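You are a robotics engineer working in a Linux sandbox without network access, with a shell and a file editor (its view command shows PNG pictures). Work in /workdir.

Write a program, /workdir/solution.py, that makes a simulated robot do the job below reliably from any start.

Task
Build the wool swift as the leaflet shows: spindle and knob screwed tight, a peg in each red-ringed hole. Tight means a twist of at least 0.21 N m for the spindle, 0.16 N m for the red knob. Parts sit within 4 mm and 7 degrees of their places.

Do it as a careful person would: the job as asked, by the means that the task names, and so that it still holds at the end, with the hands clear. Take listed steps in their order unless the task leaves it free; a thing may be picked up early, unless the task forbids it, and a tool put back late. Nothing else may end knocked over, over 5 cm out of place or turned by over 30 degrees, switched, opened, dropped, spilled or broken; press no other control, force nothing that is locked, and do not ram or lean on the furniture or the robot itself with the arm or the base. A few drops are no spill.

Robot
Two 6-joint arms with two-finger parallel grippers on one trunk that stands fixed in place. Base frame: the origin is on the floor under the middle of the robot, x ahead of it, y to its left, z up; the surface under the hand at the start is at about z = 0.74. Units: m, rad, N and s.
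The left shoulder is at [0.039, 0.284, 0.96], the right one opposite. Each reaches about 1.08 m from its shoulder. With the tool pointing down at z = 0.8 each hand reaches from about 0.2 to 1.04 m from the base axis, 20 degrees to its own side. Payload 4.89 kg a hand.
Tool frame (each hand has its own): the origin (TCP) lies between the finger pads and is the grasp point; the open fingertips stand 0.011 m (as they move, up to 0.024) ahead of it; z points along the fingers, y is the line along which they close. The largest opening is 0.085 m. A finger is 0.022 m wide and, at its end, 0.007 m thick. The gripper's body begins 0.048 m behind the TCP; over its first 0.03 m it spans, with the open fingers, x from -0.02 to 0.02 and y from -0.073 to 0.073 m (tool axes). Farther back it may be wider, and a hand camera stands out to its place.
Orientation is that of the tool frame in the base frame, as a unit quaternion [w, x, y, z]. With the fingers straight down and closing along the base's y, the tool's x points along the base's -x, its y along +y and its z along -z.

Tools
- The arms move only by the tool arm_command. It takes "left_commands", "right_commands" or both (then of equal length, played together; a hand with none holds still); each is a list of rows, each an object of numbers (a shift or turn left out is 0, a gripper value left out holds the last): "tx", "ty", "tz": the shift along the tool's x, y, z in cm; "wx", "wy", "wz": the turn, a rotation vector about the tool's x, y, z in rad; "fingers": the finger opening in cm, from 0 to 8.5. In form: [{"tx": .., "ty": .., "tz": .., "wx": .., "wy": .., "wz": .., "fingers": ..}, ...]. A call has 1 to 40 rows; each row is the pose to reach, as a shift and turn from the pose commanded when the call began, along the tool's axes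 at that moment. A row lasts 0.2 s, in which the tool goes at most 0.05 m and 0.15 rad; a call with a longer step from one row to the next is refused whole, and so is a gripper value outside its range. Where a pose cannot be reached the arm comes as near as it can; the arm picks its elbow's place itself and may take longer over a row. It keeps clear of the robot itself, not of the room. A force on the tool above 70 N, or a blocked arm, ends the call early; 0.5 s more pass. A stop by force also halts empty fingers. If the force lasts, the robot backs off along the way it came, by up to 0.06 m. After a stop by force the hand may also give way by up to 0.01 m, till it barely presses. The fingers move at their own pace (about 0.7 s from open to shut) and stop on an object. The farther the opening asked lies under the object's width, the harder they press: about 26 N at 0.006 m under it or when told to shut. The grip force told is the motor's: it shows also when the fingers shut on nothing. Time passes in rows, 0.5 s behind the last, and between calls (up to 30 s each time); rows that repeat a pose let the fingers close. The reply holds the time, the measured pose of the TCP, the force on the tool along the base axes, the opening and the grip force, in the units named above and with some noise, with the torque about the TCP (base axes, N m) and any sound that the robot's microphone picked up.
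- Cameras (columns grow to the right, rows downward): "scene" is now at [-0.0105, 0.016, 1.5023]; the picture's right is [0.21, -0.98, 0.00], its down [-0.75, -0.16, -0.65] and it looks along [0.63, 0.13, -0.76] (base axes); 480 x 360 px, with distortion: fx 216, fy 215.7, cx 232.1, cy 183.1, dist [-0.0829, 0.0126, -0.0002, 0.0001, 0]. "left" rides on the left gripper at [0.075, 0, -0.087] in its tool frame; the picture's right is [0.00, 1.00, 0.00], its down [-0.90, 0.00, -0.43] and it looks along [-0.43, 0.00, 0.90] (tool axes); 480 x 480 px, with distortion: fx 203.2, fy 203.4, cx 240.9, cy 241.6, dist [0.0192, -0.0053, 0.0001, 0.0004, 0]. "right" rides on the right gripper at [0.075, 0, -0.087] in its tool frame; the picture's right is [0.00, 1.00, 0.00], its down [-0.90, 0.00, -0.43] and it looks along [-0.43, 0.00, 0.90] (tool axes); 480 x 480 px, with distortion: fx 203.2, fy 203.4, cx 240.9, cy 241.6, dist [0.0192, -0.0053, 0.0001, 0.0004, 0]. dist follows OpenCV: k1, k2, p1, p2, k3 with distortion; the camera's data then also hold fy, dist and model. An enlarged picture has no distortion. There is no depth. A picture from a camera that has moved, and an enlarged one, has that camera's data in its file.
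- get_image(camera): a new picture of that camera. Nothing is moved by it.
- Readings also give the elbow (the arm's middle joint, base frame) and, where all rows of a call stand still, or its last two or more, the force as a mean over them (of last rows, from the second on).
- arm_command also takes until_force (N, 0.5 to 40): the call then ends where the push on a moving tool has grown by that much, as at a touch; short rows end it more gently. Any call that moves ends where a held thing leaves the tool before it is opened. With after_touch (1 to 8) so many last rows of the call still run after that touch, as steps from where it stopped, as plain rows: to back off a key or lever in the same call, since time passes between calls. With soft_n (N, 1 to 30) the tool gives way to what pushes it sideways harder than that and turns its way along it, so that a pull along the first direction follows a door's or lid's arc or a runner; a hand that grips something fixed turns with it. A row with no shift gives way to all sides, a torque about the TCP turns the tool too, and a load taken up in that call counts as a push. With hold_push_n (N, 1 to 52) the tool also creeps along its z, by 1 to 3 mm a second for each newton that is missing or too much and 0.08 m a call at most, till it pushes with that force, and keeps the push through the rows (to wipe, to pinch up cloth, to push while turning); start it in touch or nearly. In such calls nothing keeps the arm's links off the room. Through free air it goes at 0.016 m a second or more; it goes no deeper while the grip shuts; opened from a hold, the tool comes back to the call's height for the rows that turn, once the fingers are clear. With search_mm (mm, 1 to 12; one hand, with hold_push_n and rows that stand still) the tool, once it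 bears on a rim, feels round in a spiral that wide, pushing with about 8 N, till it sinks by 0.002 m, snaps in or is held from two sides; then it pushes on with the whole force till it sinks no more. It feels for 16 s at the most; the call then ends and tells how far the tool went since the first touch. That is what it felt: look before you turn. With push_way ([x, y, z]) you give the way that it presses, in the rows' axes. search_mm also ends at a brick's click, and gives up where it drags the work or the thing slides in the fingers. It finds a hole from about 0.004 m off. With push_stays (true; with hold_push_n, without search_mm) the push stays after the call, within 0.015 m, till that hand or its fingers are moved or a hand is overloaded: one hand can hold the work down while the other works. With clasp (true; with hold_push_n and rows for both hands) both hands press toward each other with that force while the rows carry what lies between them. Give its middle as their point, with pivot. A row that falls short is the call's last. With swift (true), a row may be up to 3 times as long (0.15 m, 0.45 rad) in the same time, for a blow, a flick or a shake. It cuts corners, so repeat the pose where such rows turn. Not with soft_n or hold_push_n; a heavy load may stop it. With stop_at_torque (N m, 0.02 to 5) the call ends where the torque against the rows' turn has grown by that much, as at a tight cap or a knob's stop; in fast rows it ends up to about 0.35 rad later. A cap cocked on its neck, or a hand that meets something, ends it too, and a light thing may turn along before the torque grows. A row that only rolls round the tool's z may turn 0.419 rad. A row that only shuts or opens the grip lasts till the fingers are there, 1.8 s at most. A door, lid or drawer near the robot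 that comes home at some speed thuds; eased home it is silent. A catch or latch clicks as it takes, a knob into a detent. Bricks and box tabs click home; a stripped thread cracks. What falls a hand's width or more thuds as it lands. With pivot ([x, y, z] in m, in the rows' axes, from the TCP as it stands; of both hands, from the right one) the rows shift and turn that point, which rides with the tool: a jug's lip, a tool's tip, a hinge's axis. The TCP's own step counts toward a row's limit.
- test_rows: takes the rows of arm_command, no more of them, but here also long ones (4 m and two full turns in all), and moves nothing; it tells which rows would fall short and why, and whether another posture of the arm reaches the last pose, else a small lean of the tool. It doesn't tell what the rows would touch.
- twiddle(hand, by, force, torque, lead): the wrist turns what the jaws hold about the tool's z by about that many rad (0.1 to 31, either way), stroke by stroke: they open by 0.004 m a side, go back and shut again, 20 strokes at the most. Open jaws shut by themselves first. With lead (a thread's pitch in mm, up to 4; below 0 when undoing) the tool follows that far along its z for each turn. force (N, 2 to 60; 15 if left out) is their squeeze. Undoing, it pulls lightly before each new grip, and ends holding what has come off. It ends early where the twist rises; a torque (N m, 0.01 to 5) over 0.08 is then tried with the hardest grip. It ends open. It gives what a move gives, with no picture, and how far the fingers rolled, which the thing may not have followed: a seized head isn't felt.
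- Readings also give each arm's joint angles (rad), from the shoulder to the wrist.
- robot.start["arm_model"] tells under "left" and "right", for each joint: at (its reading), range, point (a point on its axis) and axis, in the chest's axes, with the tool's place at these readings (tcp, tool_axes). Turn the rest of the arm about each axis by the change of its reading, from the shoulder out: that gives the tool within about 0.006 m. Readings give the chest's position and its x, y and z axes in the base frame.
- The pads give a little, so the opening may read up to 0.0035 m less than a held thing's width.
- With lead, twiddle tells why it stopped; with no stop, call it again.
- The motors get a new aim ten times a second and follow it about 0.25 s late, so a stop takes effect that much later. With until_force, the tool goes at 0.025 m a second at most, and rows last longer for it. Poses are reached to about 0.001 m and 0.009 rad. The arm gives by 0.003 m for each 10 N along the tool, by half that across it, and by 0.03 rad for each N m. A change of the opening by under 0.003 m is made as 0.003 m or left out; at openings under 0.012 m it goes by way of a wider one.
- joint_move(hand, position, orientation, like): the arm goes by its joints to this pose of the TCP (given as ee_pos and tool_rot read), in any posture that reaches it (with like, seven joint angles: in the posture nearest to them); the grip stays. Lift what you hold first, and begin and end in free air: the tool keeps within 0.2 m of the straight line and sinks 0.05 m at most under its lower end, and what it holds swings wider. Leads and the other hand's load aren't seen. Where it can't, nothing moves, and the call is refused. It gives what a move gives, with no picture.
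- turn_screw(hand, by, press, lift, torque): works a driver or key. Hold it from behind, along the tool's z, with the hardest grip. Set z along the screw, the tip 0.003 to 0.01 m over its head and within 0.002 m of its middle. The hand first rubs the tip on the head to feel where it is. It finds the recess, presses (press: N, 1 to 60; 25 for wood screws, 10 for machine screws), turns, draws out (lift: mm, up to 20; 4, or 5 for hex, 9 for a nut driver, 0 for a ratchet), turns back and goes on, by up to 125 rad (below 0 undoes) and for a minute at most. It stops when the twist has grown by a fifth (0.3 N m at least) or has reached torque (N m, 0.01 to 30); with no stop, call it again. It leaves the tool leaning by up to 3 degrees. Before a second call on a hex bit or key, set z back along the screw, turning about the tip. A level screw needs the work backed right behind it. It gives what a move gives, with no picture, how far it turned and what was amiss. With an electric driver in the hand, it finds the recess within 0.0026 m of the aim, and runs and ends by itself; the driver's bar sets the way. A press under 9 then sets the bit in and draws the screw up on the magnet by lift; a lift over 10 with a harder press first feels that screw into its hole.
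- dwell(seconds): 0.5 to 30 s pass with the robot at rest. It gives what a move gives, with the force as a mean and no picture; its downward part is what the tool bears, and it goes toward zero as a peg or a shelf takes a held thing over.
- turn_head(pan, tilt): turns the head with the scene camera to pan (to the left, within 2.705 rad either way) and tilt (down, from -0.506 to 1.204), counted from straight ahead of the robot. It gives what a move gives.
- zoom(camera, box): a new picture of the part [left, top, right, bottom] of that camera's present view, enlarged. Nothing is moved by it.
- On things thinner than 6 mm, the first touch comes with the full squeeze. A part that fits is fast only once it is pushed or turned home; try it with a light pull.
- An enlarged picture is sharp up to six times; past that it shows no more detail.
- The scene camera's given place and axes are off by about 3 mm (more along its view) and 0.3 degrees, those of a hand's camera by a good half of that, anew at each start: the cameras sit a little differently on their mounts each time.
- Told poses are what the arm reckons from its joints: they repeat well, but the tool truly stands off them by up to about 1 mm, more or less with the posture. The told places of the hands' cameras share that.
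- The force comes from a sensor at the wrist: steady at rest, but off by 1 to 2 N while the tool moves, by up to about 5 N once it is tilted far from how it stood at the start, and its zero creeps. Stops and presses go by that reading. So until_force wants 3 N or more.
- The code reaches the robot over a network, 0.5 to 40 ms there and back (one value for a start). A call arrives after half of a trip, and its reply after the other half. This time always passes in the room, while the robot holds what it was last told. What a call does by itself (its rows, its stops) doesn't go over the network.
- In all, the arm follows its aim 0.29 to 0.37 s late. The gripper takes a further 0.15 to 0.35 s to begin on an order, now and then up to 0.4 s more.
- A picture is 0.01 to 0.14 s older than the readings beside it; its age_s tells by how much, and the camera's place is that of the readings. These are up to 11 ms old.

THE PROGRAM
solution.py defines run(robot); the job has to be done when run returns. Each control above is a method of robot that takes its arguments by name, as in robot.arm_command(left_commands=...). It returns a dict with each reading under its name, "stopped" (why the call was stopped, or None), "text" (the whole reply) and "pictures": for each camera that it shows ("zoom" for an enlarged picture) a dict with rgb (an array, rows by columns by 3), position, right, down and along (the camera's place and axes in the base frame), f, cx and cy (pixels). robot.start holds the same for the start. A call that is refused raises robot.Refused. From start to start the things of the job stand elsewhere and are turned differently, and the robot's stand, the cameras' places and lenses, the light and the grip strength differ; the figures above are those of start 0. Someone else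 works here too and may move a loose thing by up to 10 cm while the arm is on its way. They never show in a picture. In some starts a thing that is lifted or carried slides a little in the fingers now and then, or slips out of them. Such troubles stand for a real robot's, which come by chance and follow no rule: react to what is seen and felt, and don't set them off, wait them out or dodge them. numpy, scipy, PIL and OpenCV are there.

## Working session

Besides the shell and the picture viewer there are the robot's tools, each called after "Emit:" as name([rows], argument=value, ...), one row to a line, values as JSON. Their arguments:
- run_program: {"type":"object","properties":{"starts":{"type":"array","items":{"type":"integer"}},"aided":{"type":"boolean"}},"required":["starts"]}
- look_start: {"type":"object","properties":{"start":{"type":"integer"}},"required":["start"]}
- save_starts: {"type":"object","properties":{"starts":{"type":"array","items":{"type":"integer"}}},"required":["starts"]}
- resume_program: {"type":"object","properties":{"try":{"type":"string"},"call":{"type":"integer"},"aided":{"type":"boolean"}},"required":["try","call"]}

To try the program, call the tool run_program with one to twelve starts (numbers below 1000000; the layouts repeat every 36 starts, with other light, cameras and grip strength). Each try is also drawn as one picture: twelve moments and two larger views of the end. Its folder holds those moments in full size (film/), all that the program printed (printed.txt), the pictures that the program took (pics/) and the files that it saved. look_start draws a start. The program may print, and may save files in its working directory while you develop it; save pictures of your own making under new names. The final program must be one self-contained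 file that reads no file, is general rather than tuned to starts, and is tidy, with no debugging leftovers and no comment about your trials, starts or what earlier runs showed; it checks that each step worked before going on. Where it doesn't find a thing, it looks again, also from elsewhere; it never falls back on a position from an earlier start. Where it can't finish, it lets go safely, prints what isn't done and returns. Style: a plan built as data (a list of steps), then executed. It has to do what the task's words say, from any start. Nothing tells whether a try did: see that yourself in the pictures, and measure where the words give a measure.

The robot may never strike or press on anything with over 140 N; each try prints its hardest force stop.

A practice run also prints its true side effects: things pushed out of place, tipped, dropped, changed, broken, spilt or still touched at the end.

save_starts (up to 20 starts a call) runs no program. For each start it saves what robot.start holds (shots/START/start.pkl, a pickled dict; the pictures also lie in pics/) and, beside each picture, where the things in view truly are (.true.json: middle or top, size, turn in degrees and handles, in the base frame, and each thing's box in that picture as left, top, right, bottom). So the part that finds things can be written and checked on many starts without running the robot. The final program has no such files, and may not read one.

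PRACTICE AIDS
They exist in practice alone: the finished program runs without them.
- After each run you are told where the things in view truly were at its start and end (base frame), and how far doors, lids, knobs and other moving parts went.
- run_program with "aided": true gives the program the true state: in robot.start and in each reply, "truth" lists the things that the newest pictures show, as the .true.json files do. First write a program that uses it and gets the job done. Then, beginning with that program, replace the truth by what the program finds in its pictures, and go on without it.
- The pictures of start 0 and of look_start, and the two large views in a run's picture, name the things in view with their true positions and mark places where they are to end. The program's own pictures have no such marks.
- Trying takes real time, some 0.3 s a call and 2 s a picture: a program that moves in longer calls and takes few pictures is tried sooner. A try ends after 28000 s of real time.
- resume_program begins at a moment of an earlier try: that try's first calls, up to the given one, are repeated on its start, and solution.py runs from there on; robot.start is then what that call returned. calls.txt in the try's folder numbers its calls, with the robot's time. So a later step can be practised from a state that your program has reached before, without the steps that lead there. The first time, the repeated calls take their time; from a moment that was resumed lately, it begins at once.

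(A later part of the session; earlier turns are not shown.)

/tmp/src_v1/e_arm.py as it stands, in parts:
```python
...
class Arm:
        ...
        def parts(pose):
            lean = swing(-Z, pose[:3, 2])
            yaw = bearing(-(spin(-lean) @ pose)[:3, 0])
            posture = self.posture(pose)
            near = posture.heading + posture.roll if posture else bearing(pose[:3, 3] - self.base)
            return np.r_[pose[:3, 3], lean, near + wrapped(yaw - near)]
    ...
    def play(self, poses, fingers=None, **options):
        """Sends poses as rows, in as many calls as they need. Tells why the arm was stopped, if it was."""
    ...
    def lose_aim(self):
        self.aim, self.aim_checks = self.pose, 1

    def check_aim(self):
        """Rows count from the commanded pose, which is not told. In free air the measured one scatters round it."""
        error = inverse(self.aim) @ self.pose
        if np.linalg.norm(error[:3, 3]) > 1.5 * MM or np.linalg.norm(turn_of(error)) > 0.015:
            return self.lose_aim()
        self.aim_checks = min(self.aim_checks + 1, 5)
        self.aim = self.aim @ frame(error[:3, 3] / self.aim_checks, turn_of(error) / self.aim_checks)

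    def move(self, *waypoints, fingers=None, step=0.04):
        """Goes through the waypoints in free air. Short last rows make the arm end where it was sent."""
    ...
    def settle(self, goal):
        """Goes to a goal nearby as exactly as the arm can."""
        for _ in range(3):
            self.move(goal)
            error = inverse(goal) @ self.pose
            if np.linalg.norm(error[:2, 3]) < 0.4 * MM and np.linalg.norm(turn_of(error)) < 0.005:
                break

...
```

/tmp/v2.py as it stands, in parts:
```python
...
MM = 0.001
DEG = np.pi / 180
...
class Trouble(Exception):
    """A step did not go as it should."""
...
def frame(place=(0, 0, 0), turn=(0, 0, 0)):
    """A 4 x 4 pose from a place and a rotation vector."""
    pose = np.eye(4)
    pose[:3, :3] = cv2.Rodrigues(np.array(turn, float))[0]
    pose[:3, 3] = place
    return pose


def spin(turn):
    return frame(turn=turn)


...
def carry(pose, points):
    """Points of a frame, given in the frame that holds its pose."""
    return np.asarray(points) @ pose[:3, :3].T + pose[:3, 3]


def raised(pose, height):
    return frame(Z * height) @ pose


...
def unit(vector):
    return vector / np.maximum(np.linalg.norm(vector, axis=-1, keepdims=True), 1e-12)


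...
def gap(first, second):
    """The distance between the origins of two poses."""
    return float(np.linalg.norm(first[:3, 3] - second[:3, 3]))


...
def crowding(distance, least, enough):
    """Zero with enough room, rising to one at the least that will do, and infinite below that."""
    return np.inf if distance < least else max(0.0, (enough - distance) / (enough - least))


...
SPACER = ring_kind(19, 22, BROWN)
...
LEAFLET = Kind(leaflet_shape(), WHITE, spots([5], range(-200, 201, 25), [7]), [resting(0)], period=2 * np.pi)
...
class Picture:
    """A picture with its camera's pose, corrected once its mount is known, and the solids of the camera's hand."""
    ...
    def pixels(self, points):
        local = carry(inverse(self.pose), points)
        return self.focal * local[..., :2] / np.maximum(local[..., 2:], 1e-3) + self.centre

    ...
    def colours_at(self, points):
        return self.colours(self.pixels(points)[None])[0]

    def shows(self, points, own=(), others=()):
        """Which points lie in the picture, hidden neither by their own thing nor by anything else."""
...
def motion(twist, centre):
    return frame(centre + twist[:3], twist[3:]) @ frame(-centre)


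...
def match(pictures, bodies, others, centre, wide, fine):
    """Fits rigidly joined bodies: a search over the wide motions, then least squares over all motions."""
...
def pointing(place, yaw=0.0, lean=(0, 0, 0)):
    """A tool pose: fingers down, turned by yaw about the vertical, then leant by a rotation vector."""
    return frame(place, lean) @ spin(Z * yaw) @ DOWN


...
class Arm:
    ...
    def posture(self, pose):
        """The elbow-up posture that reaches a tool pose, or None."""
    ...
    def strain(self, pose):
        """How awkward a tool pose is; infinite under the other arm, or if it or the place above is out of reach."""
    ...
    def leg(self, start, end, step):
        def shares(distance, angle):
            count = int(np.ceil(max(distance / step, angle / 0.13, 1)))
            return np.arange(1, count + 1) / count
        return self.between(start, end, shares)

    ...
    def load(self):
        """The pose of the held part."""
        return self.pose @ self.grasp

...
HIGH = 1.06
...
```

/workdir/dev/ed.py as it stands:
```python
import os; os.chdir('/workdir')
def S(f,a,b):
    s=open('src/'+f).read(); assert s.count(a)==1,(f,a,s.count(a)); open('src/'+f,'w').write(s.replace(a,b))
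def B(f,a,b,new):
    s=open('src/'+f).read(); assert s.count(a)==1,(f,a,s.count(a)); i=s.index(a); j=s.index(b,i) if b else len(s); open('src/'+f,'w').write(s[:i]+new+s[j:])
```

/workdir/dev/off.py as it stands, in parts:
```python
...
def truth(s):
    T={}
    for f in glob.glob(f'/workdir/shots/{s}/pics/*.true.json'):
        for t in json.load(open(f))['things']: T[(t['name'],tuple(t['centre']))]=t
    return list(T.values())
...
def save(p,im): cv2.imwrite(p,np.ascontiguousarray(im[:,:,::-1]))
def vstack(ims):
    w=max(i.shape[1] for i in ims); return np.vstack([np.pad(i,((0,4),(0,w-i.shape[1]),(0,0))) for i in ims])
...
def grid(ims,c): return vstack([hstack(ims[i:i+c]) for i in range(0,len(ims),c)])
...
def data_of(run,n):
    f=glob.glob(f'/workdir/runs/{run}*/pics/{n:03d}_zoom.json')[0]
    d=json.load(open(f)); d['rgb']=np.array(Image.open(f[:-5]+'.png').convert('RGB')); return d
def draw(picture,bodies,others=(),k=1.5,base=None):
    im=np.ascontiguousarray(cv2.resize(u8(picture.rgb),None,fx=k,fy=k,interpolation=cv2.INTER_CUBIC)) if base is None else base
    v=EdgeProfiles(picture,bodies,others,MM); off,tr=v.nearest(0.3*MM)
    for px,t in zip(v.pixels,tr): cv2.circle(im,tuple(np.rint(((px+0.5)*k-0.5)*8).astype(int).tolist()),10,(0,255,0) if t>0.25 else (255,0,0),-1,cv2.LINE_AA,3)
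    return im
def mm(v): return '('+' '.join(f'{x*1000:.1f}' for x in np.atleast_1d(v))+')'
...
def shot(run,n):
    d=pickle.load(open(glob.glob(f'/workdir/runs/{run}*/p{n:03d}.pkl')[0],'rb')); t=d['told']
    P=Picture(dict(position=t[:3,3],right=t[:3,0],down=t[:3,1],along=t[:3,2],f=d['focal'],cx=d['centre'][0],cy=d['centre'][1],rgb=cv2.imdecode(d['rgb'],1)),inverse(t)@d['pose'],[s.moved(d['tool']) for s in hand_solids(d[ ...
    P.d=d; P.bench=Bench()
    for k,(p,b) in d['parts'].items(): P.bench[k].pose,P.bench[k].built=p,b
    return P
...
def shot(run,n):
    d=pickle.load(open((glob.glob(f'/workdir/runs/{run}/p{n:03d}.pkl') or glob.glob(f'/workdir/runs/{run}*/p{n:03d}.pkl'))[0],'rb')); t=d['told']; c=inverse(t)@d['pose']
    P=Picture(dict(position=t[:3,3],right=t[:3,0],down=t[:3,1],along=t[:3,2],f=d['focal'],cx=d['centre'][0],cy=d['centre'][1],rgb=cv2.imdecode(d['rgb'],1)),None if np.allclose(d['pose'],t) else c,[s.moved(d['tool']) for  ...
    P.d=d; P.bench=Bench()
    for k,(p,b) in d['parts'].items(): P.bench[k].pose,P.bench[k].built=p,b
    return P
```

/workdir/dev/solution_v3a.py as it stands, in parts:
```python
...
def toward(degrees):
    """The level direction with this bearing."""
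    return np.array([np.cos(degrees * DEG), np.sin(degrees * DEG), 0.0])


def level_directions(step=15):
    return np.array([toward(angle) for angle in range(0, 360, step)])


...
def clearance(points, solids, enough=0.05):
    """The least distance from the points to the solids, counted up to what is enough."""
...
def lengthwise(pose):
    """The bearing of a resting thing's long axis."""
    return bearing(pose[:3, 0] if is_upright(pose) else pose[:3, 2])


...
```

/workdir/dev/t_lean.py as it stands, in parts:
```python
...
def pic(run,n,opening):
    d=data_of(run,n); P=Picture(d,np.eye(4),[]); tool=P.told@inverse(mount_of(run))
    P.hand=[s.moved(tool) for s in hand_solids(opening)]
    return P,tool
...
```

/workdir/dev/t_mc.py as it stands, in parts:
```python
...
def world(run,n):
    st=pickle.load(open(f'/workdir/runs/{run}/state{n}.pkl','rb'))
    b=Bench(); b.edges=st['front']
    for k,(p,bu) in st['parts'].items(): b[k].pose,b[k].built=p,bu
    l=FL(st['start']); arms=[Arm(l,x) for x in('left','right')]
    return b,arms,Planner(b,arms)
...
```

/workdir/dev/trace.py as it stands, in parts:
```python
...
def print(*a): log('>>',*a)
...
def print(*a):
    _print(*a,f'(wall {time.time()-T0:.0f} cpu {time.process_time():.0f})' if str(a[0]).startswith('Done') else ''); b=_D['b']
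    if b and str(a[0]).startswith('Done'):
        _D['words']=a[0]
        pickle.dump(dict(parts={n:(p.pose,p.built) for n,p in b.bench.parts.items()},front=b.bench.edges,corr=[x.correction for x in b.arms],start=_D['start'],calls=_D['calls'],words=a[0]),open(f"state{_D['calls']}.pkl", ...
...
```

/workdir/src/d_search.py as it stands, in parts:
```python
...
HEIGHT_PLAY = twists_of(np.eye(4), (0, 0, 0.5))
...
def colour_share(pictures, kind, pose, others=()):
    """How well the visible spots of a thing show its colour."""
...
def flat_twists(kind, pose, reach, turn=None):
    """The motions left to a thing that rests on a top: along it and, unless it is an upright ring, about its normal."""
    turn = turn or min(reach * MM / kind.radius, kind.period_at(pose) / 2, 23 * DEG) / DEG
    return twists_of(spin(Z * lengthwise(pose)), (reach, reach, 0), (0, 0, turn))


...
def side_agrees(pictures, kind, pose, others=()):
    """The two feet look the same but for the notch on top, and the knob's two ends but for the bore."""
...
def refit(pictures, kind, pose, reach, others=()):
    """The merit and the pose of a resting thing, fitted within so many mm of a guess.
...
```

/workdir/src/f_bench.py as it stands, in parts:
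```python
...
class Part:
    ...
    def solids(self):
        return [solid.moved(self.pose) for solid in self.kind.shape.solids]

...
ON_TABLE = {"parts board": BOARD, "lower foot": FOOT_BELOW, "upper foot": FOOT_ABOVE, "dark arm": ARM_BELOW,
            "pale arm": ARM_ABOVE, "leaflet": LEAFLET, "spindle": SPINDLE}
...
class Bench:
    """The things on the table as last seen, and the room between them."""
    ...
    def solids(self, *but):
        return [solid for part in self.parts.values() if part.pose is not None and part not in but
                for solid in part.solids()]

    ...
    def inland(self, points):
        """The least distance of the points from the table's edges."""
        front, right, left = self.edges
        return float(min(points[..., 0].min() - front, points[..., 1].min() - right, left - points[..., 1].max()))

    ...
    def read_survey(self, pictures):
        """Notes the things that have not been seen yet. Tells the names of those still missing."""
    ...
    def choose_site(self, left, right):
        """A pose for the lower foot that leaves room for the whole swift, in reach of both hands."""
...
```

View /tmp/f.png

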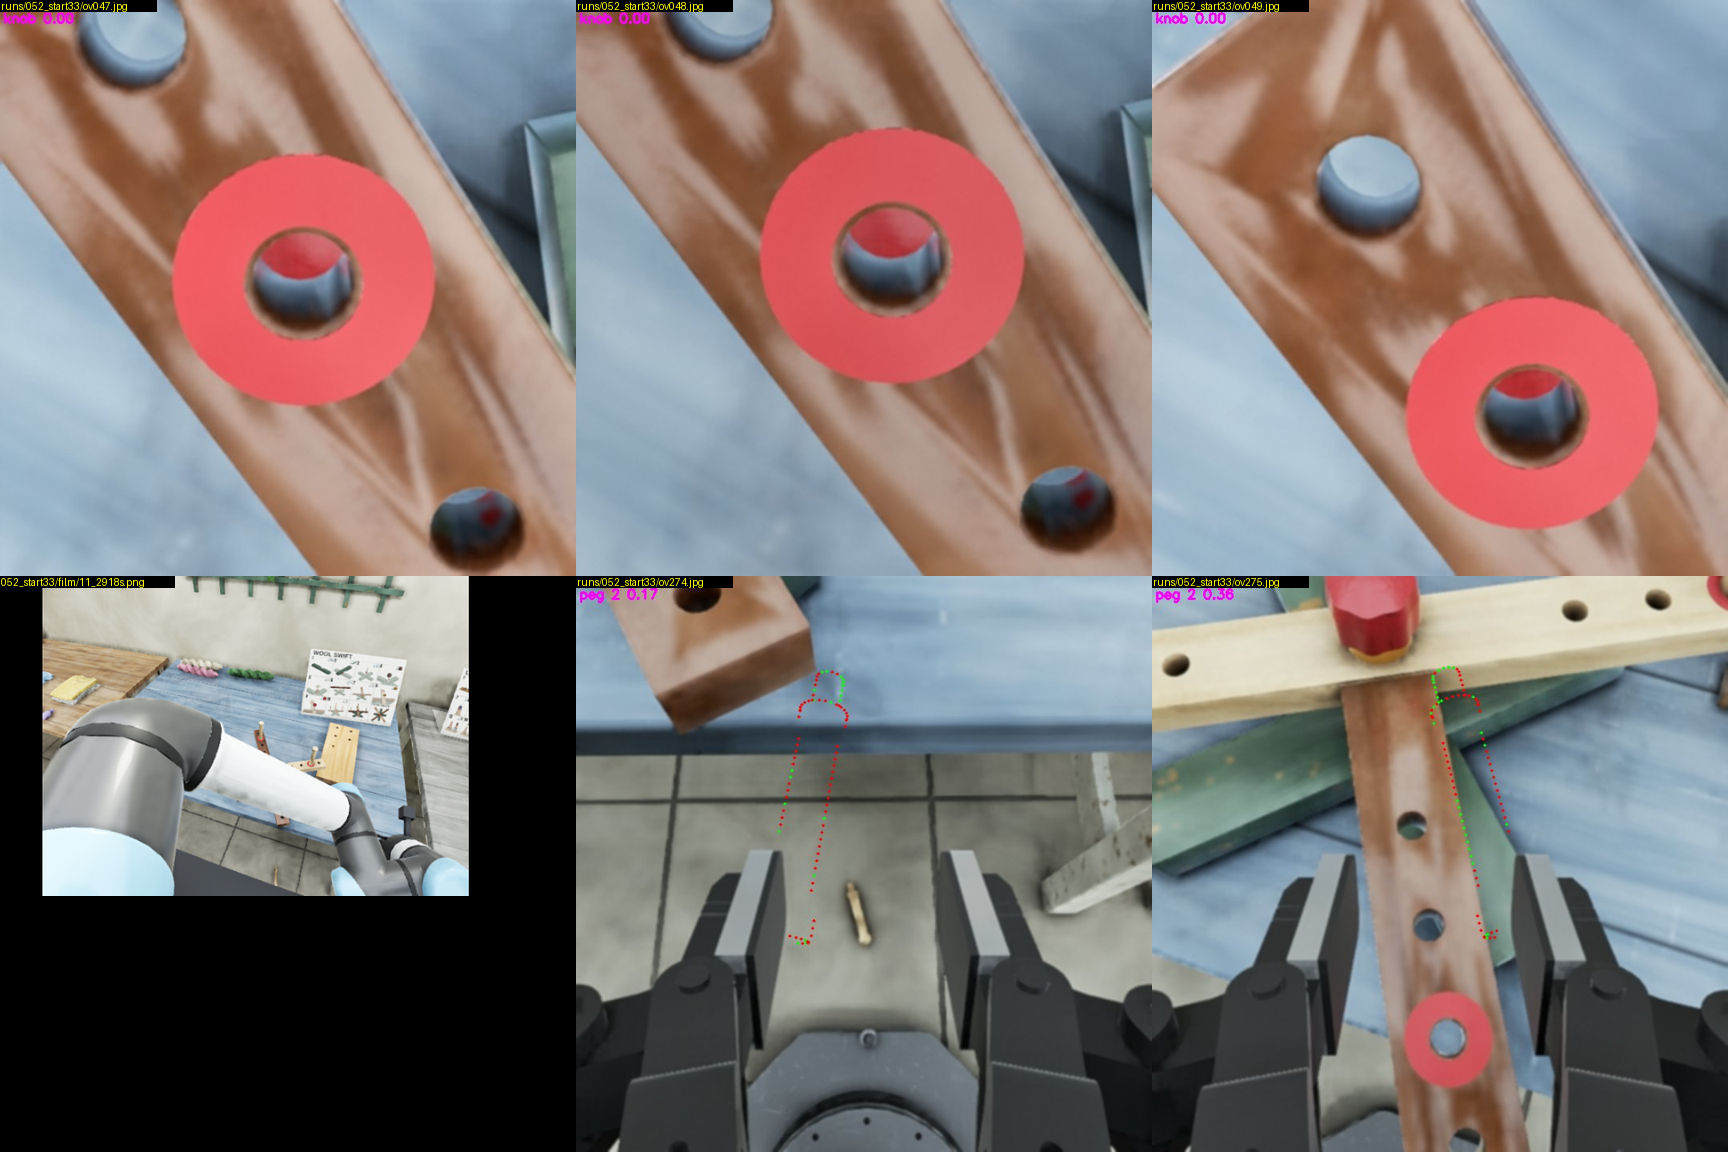

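```bash
cd /workdir && cat > dev/t_rank.py <<'E'
import pickle,numpy as np
C=sum((pickle.load(open(f'/tmp/feat{k}.pkl','rb')) for k in (0,1)),[])
def ranks(f):
    out=[]
    for case,rows in C:
        if not any(r['err']<0.013 for r in rows): continue
        s=sorted((r for r in rows if r['m']>0.175),key=lambda r:-f(r,*r['fe'])/(1+0.6*bool(r['lift'])+r['gap']/0.4))
        out.append(next((i for i,r in enumerate(s) if r['err']<0.013),99))
    return out
F={'now':lambda r,su,co,sh,si,ba,n:r['m'],
'sup2':lambda r,su,co,sh,si,ba,n:r['m']*su,
'sup3':lambda r,su,co,sh,si,ba,n:r['m']*su*su,
'sup2 col.5':lambda r,su,co,sh,si,ba,n:su*su*np.sqrt(co*sh)*si,
'sup3 col.5':lambda r,su,co,sh,si,ba,n:su**3*np.sqrt(co*sh)*si,
'back':lambda r,su,co,sh,si,ba,n:r['m']*(1-0.5*ba),
'sup2 back':lambda r,su,co,sh,si,ba,n:r['m']*su*(1-0.4*ba),
}
for k,f in F.items():
    r=ranks(f); print(k.ljust(12),len(r),'first',sum(x==0 for x in r),'top3',sum(x<3 for x in r),[x for x in r if x])
print([c for c,rows in C if not any(r['err']<0.013 for r in rows)])
for case,rows in C:
    if case[1]=='spacer' and case[0].startswith('034'): print(case,[(np.round(r['fe'],2).tolist(),r['lift']) for r in sorted(rows,key=lambda r:-r['m']) if r['err']<0.013][:1],np.round(max(rows,key=lambda r:r['m'])['fe'],2))
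E
python3 dev/t_rank.py
cat > dev/t_meet.py <<'E'
exec(open('/workdir/dev/t_mc.py').read().split("if __name__")[0])
b,arms,pl=world('048_start33',254); L,R=arms
P=shot('052_start33',275); start=P.d['tool']; print(start[:3,3],L.base,R.base)
for k,(p,bu) in P.d['parts'].items(): b[k].pose,b[k].built=p,bu
park=pointing((0.4,-0.65,HIGH)); pr=R.posture(park); print(pr.joints)
goal=pointing((0.36,-0.288,0.85),177*DEG); goal=frame(goal[:3,3],Y*0*DEG)@frame(-goal[:3,3])@goal
def seg(a,b_): return np.linspace(a,b_,20)
RS=np.vstack([seg(a,c) for a,c in itertools.pairwise([park[:3,3],*pr.joints,R.base])])
for lean in (36,-36):
  g=pointing((0.33,-0.288,0.85),177*DEG,Y*lean*DEG); h=max(start[2,3],g[2,3])
  print('lean',lean,L.strain(g))
  for pose in L.leg(raised(start,h-start[2,3]),raised(g,h-g[2,3]),0.04)[3:]:
    p=L.posture(pose)
    if p is None: print('none'); continue
    LS=np.vstack([seg(a,c) for a,c in itertools.pairwise([pose[:3,3],*p.joints,L.base])]); D=np.linalg.norm(LS[:,None]-RS[None],axis=-1); i,j=np.unravel_index(D.argmin(),D.shape)
    print(pose[:3,3],f"from_other {((p.joints[:3]-L.base*(1,-1,1))@unit(X+Y)).min():.3f} axes {D.min():.3f} segs {i//20},{j//20}")
E
python3 dev/t_meet.py
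```

```text
now          54 first 45 top3 49 [4, 8, 1, 1, 1, 99, 99, 3, 1]
sup2         54 first 46 top3 51 [1, 10, 1, 1, 99, 99, 2, 1]
sup3         54 first 47 top3 51 [10, 1, 2, 99, 99, 2, 1]
sup2 col.5   54 first 47 top3 51 [8, 1, 1, 99, 99, 2, 1]
sup3 col.5   54 first 47 top3 51 [9, 1, 2, 99, 99, 2, 1]
back         54 first 47 top3 52 [1, 1, 1, 99, 99, 2, 1]
sup2 back    54 first 47 top3 51 [6, 1, 1, 99, 99, 1, 1]
[('034_start18', 'spacer', 89, 98), ('034_start18', 'spacer', 156, 165), ('051_start34', 'peg 1', 8, 15), ('034_start18', 'spacer', 122, 131), ('051_start34', 'peg 1', 1, 4), ('051_start34', 'peg 1', 19, 28)]
('034_start18', 'spacer', 74, 77) [([0.57, 0.76, 1.0, 1.0, 0.0, 109.0], np.float64(0.0))] [ 0.54  0.91  1.    1.    1.   91.  ]
('034_start18', 'spacer', 89, 98) [] [  0.53   0.91   1.     1.     1.   107.  ]
('034_start18', 'spacer', 112, 119) [([0.54, 0.52, 0.5, 1.0, 0.0, 64.0], np.float64(0.0))] [  0.54   1.     1.     1.     0.   109.  ]
('034_start18', 'spacer', 140, 143) [([0.43, 0.41, 1.0, 1.0, 0.0, 104.0], np.float64(0.0))] [ 0.58  1.    1.    1.    1.   92.  ]
('034_start18', 'spacer', 156, 165) [] [  0.51   1.     1.     1.     1.   107.  ]
('034_start18', 'spacer', 78, 85) [([0.53, 0.34, 1.0, 1.0, 0.0, 80.0], np.float64(0.0))] [  0.56   0.95   1.     1.     0.   109.  ]
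('034_start18', 'spacer', 107, 110) [([0.71, 0.52, 1.0, 1.0, 0.0, 109.0], np.float64(0.0))] [ 0.56  1.    1.    1.    1.   92.  ]
('034_start18', 'spacer', 122, 131) [] [  0.57   0.93   1.     1.     0.   108.  ]
('034_start18', 'spacer', 146, 153) [([0.53, 0.38, 1.0, 1.0, 0.0, 77.0], np.float64(0.0))] [  0.61   0.92   1.     1.     0.   109.  ]
[0.3812 0.067  0.905 ] [0.0601 0.4199 0.96  ] [ 0.0601 -0.4201  0.96  ]
[[ 0.4    -0.65    1.3019]
 [ 0.34   -0.57    1.3019]
 [ 0.2328 -0.6504  1.3019]
 [ 0.0016 -0.342   1.3736]]
lean 36 2.0537010821871577
[ 0.3666 -0.0344  0.905 ] from_other 0.398 axes 0.395 segs 0,4
[ 0.3629 -0.0598  0.905 ] from_other 0.397 axes 0.391 segs 0,4
[ 0.3593 -0.0851  0.905 ] from_other 0.395 axes 0.390 segs 0,4
[ 0.3556 -0.1105  0.905 ] from_other 0.395 axes 0.391 segs 1,4
[ 0.3519 -0.1359  0.905 ] from_other 0.394 axes 0.393 segs 1,4
[ 0.3483 -0.1612  0.905 ] from_other 0.394 axes 0.389 segs 0,4
[ 0.3446 -0.1866  0.905 ] from_other 0.393 axes 0.372 segs 0,4
[ 0.341  -0.2119  0.905 ] from_other 0.392 axes 0.354 segs 0,4
[ 0.3373 -0.2373  0.905 ] from_other 0.390 axes 0.337 segs 0,4
[ 0.3337 -0.2626  0.905 ] from_other 0.388 axes 0.320 segs 0,4
[ 0.33  -0.288  0.905] from_other 0.385 axes 0.305 segs 0,4
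lean -36 2.4234576824944414
[ 0.3584 -0.0908  0.905 ] from_other 0.311 axes 0.316 segs 0,4
[ 0.3528 -0.1302  0.905 ] from_other 0.286 axes 0.287 segs 0,4
[ 0.3471 -0.1697  0.905 ] from_other 0.260 axes 0.258 segs 0,4
[ 0.3414 -0.2091  0.905 ] from_other 0.234 axes 0.230 segs 0,4
[ 0.3357 -0.2486  0.905 ] from_other 0.209 axes 0.205 segs 0,4
[ 0.33  -0.288  0.905] from_other 0.184 axes 0.182 segs 0,4
```

```bash
cd /workdir && cat > dev/t_sp.py <<'E'
exec(open('/workdir/dev/off.py').read())
ims=[]
for n in (74,76,107,109,140,142):
    P=shot('034_start18',n); t=[t for t in P.d['truth'] if t['name']=='wooden spacer']
    if not t: continue
    c=np.array(t[0]['centre'])
    if not P.shows(c[None])[0]: continue
    fits=[match([P],[(SPACER.shape,frame(c,Z*y*DEG)@spin(Y*90*DEG))],(),c,flat_twists(SPACER,frame(c,Z*y*DEG)@spin(Y*90*DEG),4,6),HEIGHT_PLAY) for y in range(0,180,10)]
    i=int(np.argmax([f.support for f in fits])); pose=fits[i].motion@frame(c,Z*i*10*DEG)@spin(Y*90*DEG)
    print(n,i*10,round(fits[i].support,2),mm(pose[:3,3]-c),round(colour_share([P],SPACER,pose),2),P.colours_at(carry(pose,SPACER.spots)).round(2).tolist())
    im=draw(P,[(SPACER.shape,pose)],k=4); q=(P.pixels(c)*4).astype(int); im=np.pad(im,((150,150),(150,150),(0,0))); ims.append(im[q[1]:q[1]+300,q[0]:q[0]+300])
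save('/tmp/f.png',grid(ims,3))
E
python3 dev/t_sp.py
```

```text
74 170 0.78 (-2.5 1.6 -0.0) 0.25 [[0.46000000834465027, 0.3199999928474426, 0.23999999463558197], [0.6700000166893005, 0.5899999737739563, 0.6000000238418579], [0.3799999952316284, 0.3400000035762787, 0.3799999952316284], [0.3400000035762787, 0.33000001311302185, 0.38999998569488525]]
76 170 0.8 (-0.5 3.1 -0.1) 0.5 [[0.3400000035762787, 0.23000000417232513, 0.18000000715255737], [0.6299999952316284, 0.5699999928474426, 0.5699999928474426], [0.3499999940395355, 0.23000000417232513, 0.18000000715255737], [0.6200000047683716, 0.5600000023841858, 0.5699999928474426]]
107 170 0.84 (-2.5 1.6 -0.0) 0.26 [[0.4399999976158142, 0.3100000023841858, 0.23000000417232513], [0.6499999761581421, 0.5799999833106995, 0.5799999833106995], [0.3700000047683716, 0.33000001311302185, 0.3499999940395355], [0.3400000035762787, 0.33000001311302185, 0.3799999952316284]]
109 170 0.81 (-0.8 3.1 -0.0) 0.51 [[0.3700000047683716, 0.25, 0.1899999976158142], [0.6700000166893005, 0.6000000238418579, 0.6000000238418579], [0.3700000047683716, 0.25, 0.20000000298023224], [0.6600000262260437, 0.6000000238418579, 0.6100000143051147]]
140 160 0.84 (-2.5 1.5 -0.0) 0.27 [[0.49000000953674316, 0.3400000035762787, 0.25999999046325684], [0.699999988079071, 0.6100000143051147, 0.6200000047683716], [0.4099999964237213, 0.3700000047683716, 0.4000000059604645], [0.36000001430511475, 0.3499999940395355, 0.41999998688697815]]
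142 170 0.79 (-0.4 3.4 -0.1) 0.5 [[0.4000000059604645, 0.27000001072883606, 0.20000000298023224], [0.7300000190734863, 0.6600000262260437, 0.6700000166893005], [0.38999998569488525, 0.27000001072883606, 0.20999999344348907], [0.7200000286102295, 0.6499999761581421, 0.6700000166893005]]
```

View /tmp/f.png

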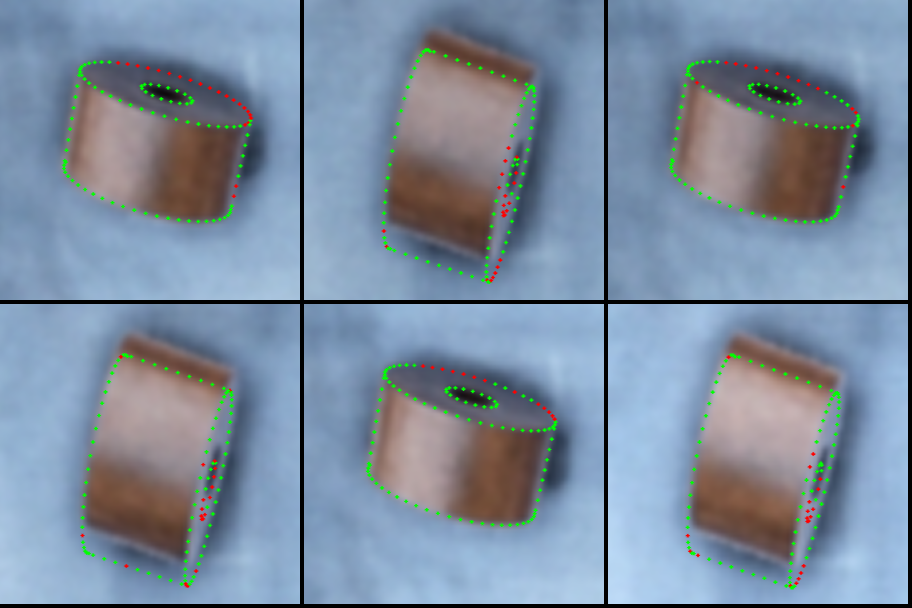

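```bash
cd /workdir && cat > dev/t_rank.py <<'E'
import pickle,numpy as np
C=sum((pickle.load(open(f'/tmp/feat{k}.pkl','rb')) for k in (0,1)),[])
def ranks(f,odd,hole,dist,least=0.175):
    out=[]
    for case,rows in C:
        if not any(r['err']<0.013 for r in rows): continue
        s=sorted((r for r in rows if r['m']>least),key=lambda r:-f(r,*r['fe'])/(1+(hole if r['lift']<0 else odd*bool(r['lift']))+r['gap']/dist))
        out.append(next((i for i,r in enumerate(s) if r['err']<0.013),99))
    return out
F={'now':lambda r,su,co,sh,si,ba,n:r['m'],
'col.5':lambda r,su,co,sh,si,ba,n:su*np.sqrt(co*sh)*si,
'sup2':lambda r,su,co,sh,si,ba,n:r['m']*su,
}
for k,f in F.items():
  for odd,hole,dist in ((0.6,0.6,0.4),(1.2,0.6,0.4),(1.2,0.6,0.2),(2,1,0.2)):
    r=ranks(f,odd,hole,dist); print(k.ljust(8),odd,hole,dist,len(r),'first',sum(x==0 for x in r),'top3',sum(x<3 for x in r),[x for x in r if x])
E
python3 dev/t_rank.py
```

```text
now      0.6 0.6 0.4 54 first 45 top3 49 [4, 8, 1, 1, 1, 99, 99, 3, 1]
now      1.2 0.6 0.4 54 first 47 top3 50 [7, 1, 1, 99, 99, 3, 2]
now      1.2 0.6 0.2 54 first 46 top3 50 [4, 1, 1, 1, 99, 99, 3, 1]
now      2 1 0.2 54 first 46 top3 50 [3, 1, 1, 1, 99, 99, 3, 2]
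col.5    0.6 0.6 0.4 54 first 46 top3 50 [3, 1, 1, 1, 99, 99, 3, 1]
col.5    1.2 0.6 0.4 54 first 47 top3 51 [2, 1, 1, 99, 99, 3, 2]
col.5    1.2 0.6 0.2 54 first 46 top3 51 [1, 1, 1, 1, 99, 99, 3, 1]
col.5    2 1 0.2 54 first 46 top3 51 [1, 1, 1, 1, 99, 99, 3, 2]
sup2     0.6 0.6 0.4 54 first 46 top3 51 [1, 10, 1, 1, 99, 99, 2, 1]
sup2     1.2 0.6 0.4 54 first 47 top3 50 [9, 1, 1, 99, 99, 3, 1]
sup2     1.2 0.6 0.2 54 first 47 top3 51 [8, 1, 1, 99, 99, 2, 1]
sup2     2 1 0.2 54 first 47 top3 50 [6, 1, 1, 99, 99, 3, 1]
```

```bash
cd /workdir && cat > dev/q7.py <<'E'
exec(open('/workdir/dev/ed.py').read())
S('e_arm.py','crowding(from_other, 0.15, 0.22)','crowding(from_other, 0.25, 0.33)')
S('e_arm.py','''            if stopped:
                self.lose_aim()
                return stopped
''','''            if stopped or gap(self.pose, poses[len(rows) - 1]) > 0.02:
                self.lose_aim()
                return stopped or FELL_SHORT
''')
S('e_arm.py','''ROW_KEYS = ("tx", "ty", "tz", "wx", "wy", "wz")
''','''ROW_KEYS = ("tx", "ty", "tz", "wx", "wy", "wz")
FELL_SHORT = "it could go no farther"
''')
B('e_arm.py','    def move(self, *waypoints','    def settle(self','''    def move(self, *waypoints, fingers=None, step=0.04):
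        """Goes through the waypoints in free air. Short last rows make the arm end where it was sent.
        An arm that can go no farther backs out of that corner."""
        end = waypoints[-1]
        before = waypoints[-2] if len(waypoints) > 1 else self.aim
        back = before[:3, 3] - end[:3, 3]
        back = unit(back) if np.linalg.norm(back) > 6 * MM else Z
        poses = [self.aim]
        for start, goal in itertools.pairwise([self.aim, *waypoints[:-1], frame(back * 6 * MM) @ end]):
            poses += self.leg(start, goal, step)
        stopped = self.play(poses[1:] + [frame(back * 3 * MM) @ end, end, end], fingers)
        if stopped == FELL_SHORT:
            reached = np.argmin([np.abs(pose - self.pose).sum() for pose in poses])
            self.play(self.leg(self.pose, poses[reached], step) + poses[:reached][::-1])
        if stopped:
            raise Trouble(f"the {self.side} arm was stopped on its way: {stopped}")
        self.check_aim()

''')
S('f_bench.py','''        if self.inland(pose[:3, 3]) < 0 or (part.kind is LEAFLET and (pose[0, 3] < 0.7 or pose[0, 0] < 0.85)):
            return False
''','''        middle, is_askew = carry(pose, part.kind.spots).mean(0), pose[0, 3] < 0.7 or pose[0, 0] < 0.85
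        if self.inland(middle) < 8 * MM or (part.kind is LEAFLET and is_askew):
            return False
''')
B('d_search.py','def refit(',None,'''def refit(pictures, kind, pose, reach, others=()):
    """The merit and the pose of a resting thing, fitted within so many mm of a guess.
    A round thing is fitted to its best picture alone; it may be partly hidden, and glare may hide its colour."""
    shown = {picture: picture.shows(carry(pose, kind.spots), (), others).mean() for picture in pictures}
    near = [picture for picture in pictures if shown[picture]]
    if not near:
        return 0.0, pose
    if kind.is_round:
        near = [max(near, key=lambda picture: 5 * shown[picture] + unit(picture.eye - pose[:3, 3])[2])]
    found = match(near, [(kind.shape, pose)], others, pose[:3, 3], flat_twists(kind, pose, reach), HEIGHT_PLAY)
    fitted = found.motion @ pose
    colour = colour_share(near, kind, fitted, others)
    merit = found.support * (np.sqrt(colour * shown[near[0]]) if kind.is_round else colour)
    return merit * side_agrees(near, kind, fitted, others), raised(fitted, pose[2, 3] - fitted[2, 3])
''')
S('f_bench.py','0.6 * bool(lift)','1.2 * bool(lift)')
S('h_moves.py','itertools.islice(fresh, 3)','itertools.islice(fresh, 4)')
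E
python3 dev/q7.py; python3 dev/lint.py | grep -v "unused local"
cat > dev/t_site.py <<'E'
exec(open('/workdir/dev/t_mc.py').read().split("if __name__")[0])
exec(open('/workdir/dev/t_lean.py').read().split("if __name__")[0].split("\n",1)[1])
import os
def pic2(run,n):
    P,tool=pic(run,n,0.085); return Picture(data_of(run,n),None,P.hand)
runs={}
for d in sorted(glob.glob('/workdir/runs/0[34]*_start*')):
    r=d.split('/')[-1]; s=int(r.split('start')[1])
    if 30<=int(r[:3])<=48 and os.path.exists(d+'/calls.txt') and glob.glob(d+'/pics/00[3-9]_zoom.json') and open(d+'/calls.txt').readline().split()[0]=='1': runs[s%36]=r
k,K=int(sys.argv[1]),int(sys.argv[2]); out={}
for s,r in sorted(runs.items())[k::K]:
    Z_=sorted(int(f.split('/')[-1][:3]) for f in glob.glob(f'/workdir/runs/{r}/pics/*_zoom.json'))[:8]
    try: Ps=[pic2(r,n) for n in Z_]
    except Exception as e: print(r,'skip',e); continue
    b=Bench(); miss=b.read_survey(Ps)
    print(s,r,miss,np.round(b.edges,2),'spindle',None if b['spindle'].pose is None else np.round(carry(b['spindle'].pose,Z*0.025),3),'leaflet',b['leaflet'].pose is not None,flush=True)
    if not miss: out[s]=({n:p.pose for n,p in b.parts.items()},b.edges,r)
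    pickle.dump(out,open(f'/tmp/benches{k}.pkl','wb'))
E
(python3 dev/t_site.py 0 2 > /tmp/s0.txt 2>&1 & python3 dev/t_site.py 1 2 > /tmp/s1.txt 2>&1; wait); sort -n /tmp/s0.txt /tmp/s1.txt
```

```text
unknown attributes ['Refused', 'start', 'x']
long lines 0 of 2193
0 030_start0 [] [ 0.36 -0.51  0.8 ] spindle [0.756 0.078 0.753] leaflet True
1 037_start37 [] [ 0.36 -0.42  0.89] spindle [ 0.843 -0.254  0.753] leaflet True
2 037_start38 [] [ 0.36 -0.52  0.8 ] spindle [ 0.844 -0.091  0.753] leaflet True
3 030_start3 [] [ 0.31 -0.46  0.85] spindle [ 0.898 -0.032  0.753] leaflet True
4 031_start4 [] [ 0.31 -0.47  0.84] spindle [0.551 0.118 0.753] leaflet True
5 031_start5 [] [ 0.36 -0.46  0.85] spindle [ 0.562 -0.201  0.753] leaflet True
6 031_start6 [] [ 0.35 -0.42  0.9 ] spindle [0.886 0.024 0.753] leaflet True
7 043_start43 [] [ 0.41 -0.41  0.89] spindle [0.887 0.159 0.753] leaflet True
8 032_start8 [] [ 0.29 -0.46  0.85] spindle [ 0.6   -0.202  0.753] leaflet True
9 032_start9 [] [ 0.29 -0.57  0.75] spindle [ 0.712 -0.399  0.753] leaflet True
10 043_start46 [] [ 0.36 -0.41  0.89] spindle [ 0.935 -0.258  0.753] leaflet True
11 032_start11 [] [ 0.31 -0.52  0.79] spindle [0.787 0.034 0.753] leaflet True
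12 032_start12 [] [ 0.4  -0.37  0.95] spindle [0.933 0.268 0.753] leaflet True
13 032_start13 [] [ 0.31 -0.37  0.95] spindle [0.568 0.201 0.753] leaflet True
14 033_start14 [] [ 0.29 -0.47  0.84] spindle [ 0.423 -0.02   0.753] leaflet True
15 036_start15 [] [ 0.35 -0.41  0.9 ] spindle [ 0.828 -0.246  0.753] leaflet True
16 033_start16 [] [ 0.31 -0.52  0.79] spindle [ 0.927 -0.1    0.753] leaflet True
17 033_start17 [] [ 0.31 -0.42  0.89] spindle [ 0.631 -0.302  0.753] leaflet True
18 036_start18 [] [ 0.29 -0.56  0.75] spindle [ 0.664 -0.071  0.753] leaflet True
19 033_start19 [] [ 0.29 -0.42  0.9 ] spindle [0.842 0.128 0.753] leaflet True
20 044_start20 [] [ 0.29 -0.42  0.89] spindle [0.711 0.122 0.753] leaflet True
21 044_start21 [] [ 0.36 -0.46  0.85] spindle [0.62  0.197 0.753] leaflet True
22 045_start22 [] [ 0.35 -0.41  0.9 ] spindle [ 0.663 -0.244  0.753] leaflet True
23 045_start23 [] [ 0.36 -0.56  0.74] spindle [ 0.872 -0.084  0.753] leaflet False
24 046_start24 [] [ 0.29 -0.41  0.9 ] spindle [0.832 0.038 0.753] leaflet True
25 046_start25 [] [ 0.29 -0.52  0.8 ] spindle [0.838 0.072 0.753] leaflet True
26 046_start26 [] [ 0.36 -0.37  0.94] spindle [1.008 0.259 0.753] leaflet True
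27 046_start27 [] [ 0.36 -0.52  0.8 ] spindle [ 0.696 -0.361  0.753] leaflet True
28 047_start28 [] [ 0.41 -0.46  0.85] spindle [0.667 0.047 0.753] leaflet True
29 047_start29 [] [ 0.29 -0.42  0.89] spindle [ 0.49  -0.184  0.753] leaflet True
30 047_start30 [] [ 0.31 -0.56  0.75] spindle [ 0.527 -0.336  0.753] leaflet True
31 047_start31 [] [ 0.4  -0.42  0.89] spindle [ 0.85  -0.26   0.753] leaflet True
32 048_start32 [] [ 0.41 -0.36  0.94] spindle [0.909 0.124 0.753] leaflet True
33 048_start33 [] [ 0.36 -0.37  0.94] spindle [0.869 0.249 0.753] leaflet True
34 048_start34 [] [ 0.31 -0.37  0.94] spindle [0.886 0.098 0.753] leaflet True
35 048_start35 [] [ 0.45 -0.47  0.85] spindle [ 0.901 -0.3    0.753] leaflet True
```

```bash
cd /workdir && ls shots | tr '\n' ' ' && cat > dev/t_site2.py <<'E'
exec(open('/workdir/dev/t_mc.py').read().split("if __name__")[0])
import os
BN={}; [BN.update(pickle.load(open(f'/tmp/benches{k}.pkl','rb'))) for k in (0,1)]
pickle.dump(BN,open('/workdir/dev/benches.pkl','wb'))
_,arms,_=world('045_start22',222)
sys.modules['old']=type(sys)('old'); old=sys.modules['old'].__dict__; exec(open('/workdir/dev/solution_v3a.py').read(),old)
k,K=int(sys.argv[1]),int(sys.argv[2])
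for s,(poses,edges,r) in sorted(BN.items())[k::K]:
    row=[]
    for g in (old,G):
        b=g['Bench'](); b.edges=edges
        for n,p in poses.items(): b[n].pose=p
        t=time.process_time(); site=b.choose_site(*arms)
        holes=np.array([carry(site,toward(a)*0.15) for a in (45,135,225,315)])
        ring=carry(site,level_directions(5)*0.2+Z*0.02); tall=b.solids(*(b[n] for n in ON_TABLE if n!='leaflet'))
        row.append(f"({site[0,3]:.2f} {site[1,3]:+.2f} {lengthwise(site)/DEG:3.0f}) axis{(site[0,3]-edges[0])*1000:4.0f} hole{b.inland(holes)*1000:4.0f} ring{clearance(ring,tall,0.1)*1000:4.0f} {time.process_time()-t:2.0f}s")
    T=[t for t in truth(s) if t['name']=='spindle']
    print(f'{s:2}',*row,f"{np.linalg.norm(carry(poses['spindle'],Z*0.025)-T[0]['centre'])*1000:.0f}" if T else '',sep=' | ',flush=True)
E
cat > dev/q8.py <<'E'
exec(open('/workdir/dev/ed.py').read())
S('f_bench.py','''            cost = crowding(self.inland(feet), 0.012, 0.035)
''','''            cost = crowding(self.inland(feet), 0.012, 0.035) + 3 * crowding(self.inland(arms), -0.1, 0.1)
''')
E
python3 dev/q8.py
(python3 dev/t_site2.py 0 2 > /tmp/s0.txt 2>&1 & sleep 2; python3 dev/t_site2.py 1 2 > /tmp/s1.txt 2>&1; wait); sort -n /tmp/s0.txt /tmp/s1.txt
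```

```text
0 1 10 11 12 13 14 15 16 17 18 19 2 3 33 34 4 5 6 7 8 9  0 | (0.51 +0.09  45) axis 157 hole   7 ring 100  0s | (0.53 +0.05   0) axis 176 hole  70 ring 100  2s | 2
 1 | (0.50 +0.13 135) axis 139 hole -11 ring  36  1s | (0.51 +0.13 120) axis 157 hole  12 ring  25  4s | 1
 2 | (0.51 +0.11  45) axis 157 hole   7 ring 100  0s | (0.57 +0.07  90) axis 213 hole 107 ring  77  2s | 2
 3 | (0.49 +0.11  45) axis 178 hole  28 ring 100  0s | (0.53 +0.11  90) axis 217 hole 111 ring  89  2s | 1
 4 | (0.43 +0.13  45) axis 120 hole -30 ring  91  5s | (0.47 +0.19  15) axis 159 hole  29 ring 100  5s | 4
 5 | (0.51 +0.11  45) axis 157 hole   7 ring 100  0s | (0.53 +0.11   0) axis 176 hole  70 ring 100  2s | 2
 6 | (0.51 +0.09 120) axis 158 hole  13 ring  55  0s | (0.53 +0.09 120) axis 177 hole  32 ring  44  3s | 4
 7 | (0.55 +0.07 120) axis 139 hole  -6 ring  35  3s | (0.55 +0.07 120) axis 139 hole  -6 ring  35  3s | 5
 8 | (0.44 +0.13 120) axis 159 hole  14 ring  51  1s | (0.44 +0.13 120) axis 159 hole  14 ring  51  5s | 2
 9 | (0.48 +0.11  45) axis 199 hole  49 ring  81  0s | (0.50 +0.13  90) axis 218 hole 112 ring  88  2s | 2
10 | (0.50 +0.11  45) axis 139 hole -11 ring  56  0s | (0.55 +0.11   0) axis 195 hole  89 ring  35  3s | 5
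11 | (0.50 +0.11  45) axis 198 hole  48 ring 100  0s | (0.54 +0.03   0) axis 238 hole 132 ring  47  1s | 1
12 | (0.53 +0.15  45) axis 120 hole -30 ring   6  4s | (0.54 +0.13 120) axis 139 hole  -5 ring   0  4s | 1
13 | (0.45 +0.09  45) axis 140 hole -10 ring  23  2s | (0.45 +0.09  45) axis 140 hole -10 ring  23  5s | 2
14 | (0.42 +0.15  45) axis 140 hole -10 ring 100  1s | (0.48 +0.17  15) axis 199 hole  69 ring 100  4s | 4
15 | (0.49 +0.15  45) axis 139 hole -11 ring  83  2s | (0.49 +0.15  45) axis 139 hole -11 ring  83  4s | 1
16 | (0.47 +0.17  30) axis 159 hole  14 ring 100  1s | (0.54 +0.11   0) axis 238 hole 132 ring 100  2s | 1
17 | (0.43 +0.17  45) axis 120 hole -30 ring  61  5s | (0.47 +0.19  75) axis 159 hole  29 ring  63  5s | 3
18 | (0.58 +0.07  60) axis 297 hole 152 ring  95  2s | (0.58 +0.07  60) axis 297 hole 152 ring  95  2s | 3
19 | (0.46 +0.13  30) axis 179 hole  34 ring  31  1s | (0.52 +0.13   0) axis 238 hole 132 ring  10  2s | 1
20 | (0.44 +0.17  30) axis 159 hole  14 ring 100  2s | (0.46 +0.17  30) axis 179 hole  34 ring  97  5s | 
21 | (0.53 +0.05  30) axis 176 hole  31 ring  46  1s | (0.55 +0.07  30) axis 195 hole  50 ring  51  3s | 
22 | (0.51 +0.11  45) axis 158 hole   8 ring  81  0s | (0.53 +0.09  45) axis 177 hole  27 ring  54  2s | 
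23 | (0.51 +0.11  45) axis 157 hole   7 ring 100  0s | (0.59 +0.03  90) axis 232 hole 126 ring  38  2s | 
24 | (0.44 +0.15  45) axis 159 hole   9 ring  97  0s | (0.46 +0.15  45) axis 179 hole  29 ring  88  5s | 
25 | (0.50 +0.11  45) axis 218 hole  68 ring 100  0s | (0.52 +0.05   0) axis 238 hole 132 ring  57  1s | 
26 | (0.50 +0.11 135) axis 139 hole -11 ring  59  0s | (0.51 +0.11 135) axis 157 hole   7 ring  44  3s | 
27 | (0.51 +0.05  45) axis 157 hole   7 ring 100  0s | (0.53 +0.05   0) axis 176 hole  70 ring 100  2s | 
28 | (0.55 +0.07  45) axis 139 hole -11 ring  59  1s | (0.55 +0.07  45) axis 139 hole -11 ring  59  3s | 
29 | (0.44 +0.13  45) axis 159 hole   9 ring 100  0s | (0.50 +0.15  15) axis 218 hole  89 ring  98  3s | 
30 | (0.47 +0.09 120) axis 159 hole  14 ring 100  0s | (0.52 -0.01 120) axis 218 hole  73 ring  55  3s | 
31 | (0.54 +0.11  45) axis 139 hole -11 ring  24  1s | (0.54 +0.11  45) axis 139 hole -11 ring  24  3s | 
32 | (0.55 +0.15 135) axis 139 hole -11 ring  36  3s | (0.55 +0.15  45) axis 139 hole -11 ring  36  4s | 
33 | (0.50 +0.13  45) axis 139 hole -11 ring  41  0s | (0.51 +0.13  45) axis 157 hole   7 ring  29  4s | 2
34 | (0.47 +0.17  45) axis 159 hole   9 ring  43  1s | (0.51 +0.17  30) axis 198 hole  53 ring  21  6s | 2
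35 | (0.59 +0.09  45) axis 138 hole -12 ring  17  2s | (0.61 +0.09  30) axis 157 hole  12 ring   9  3s | 
```

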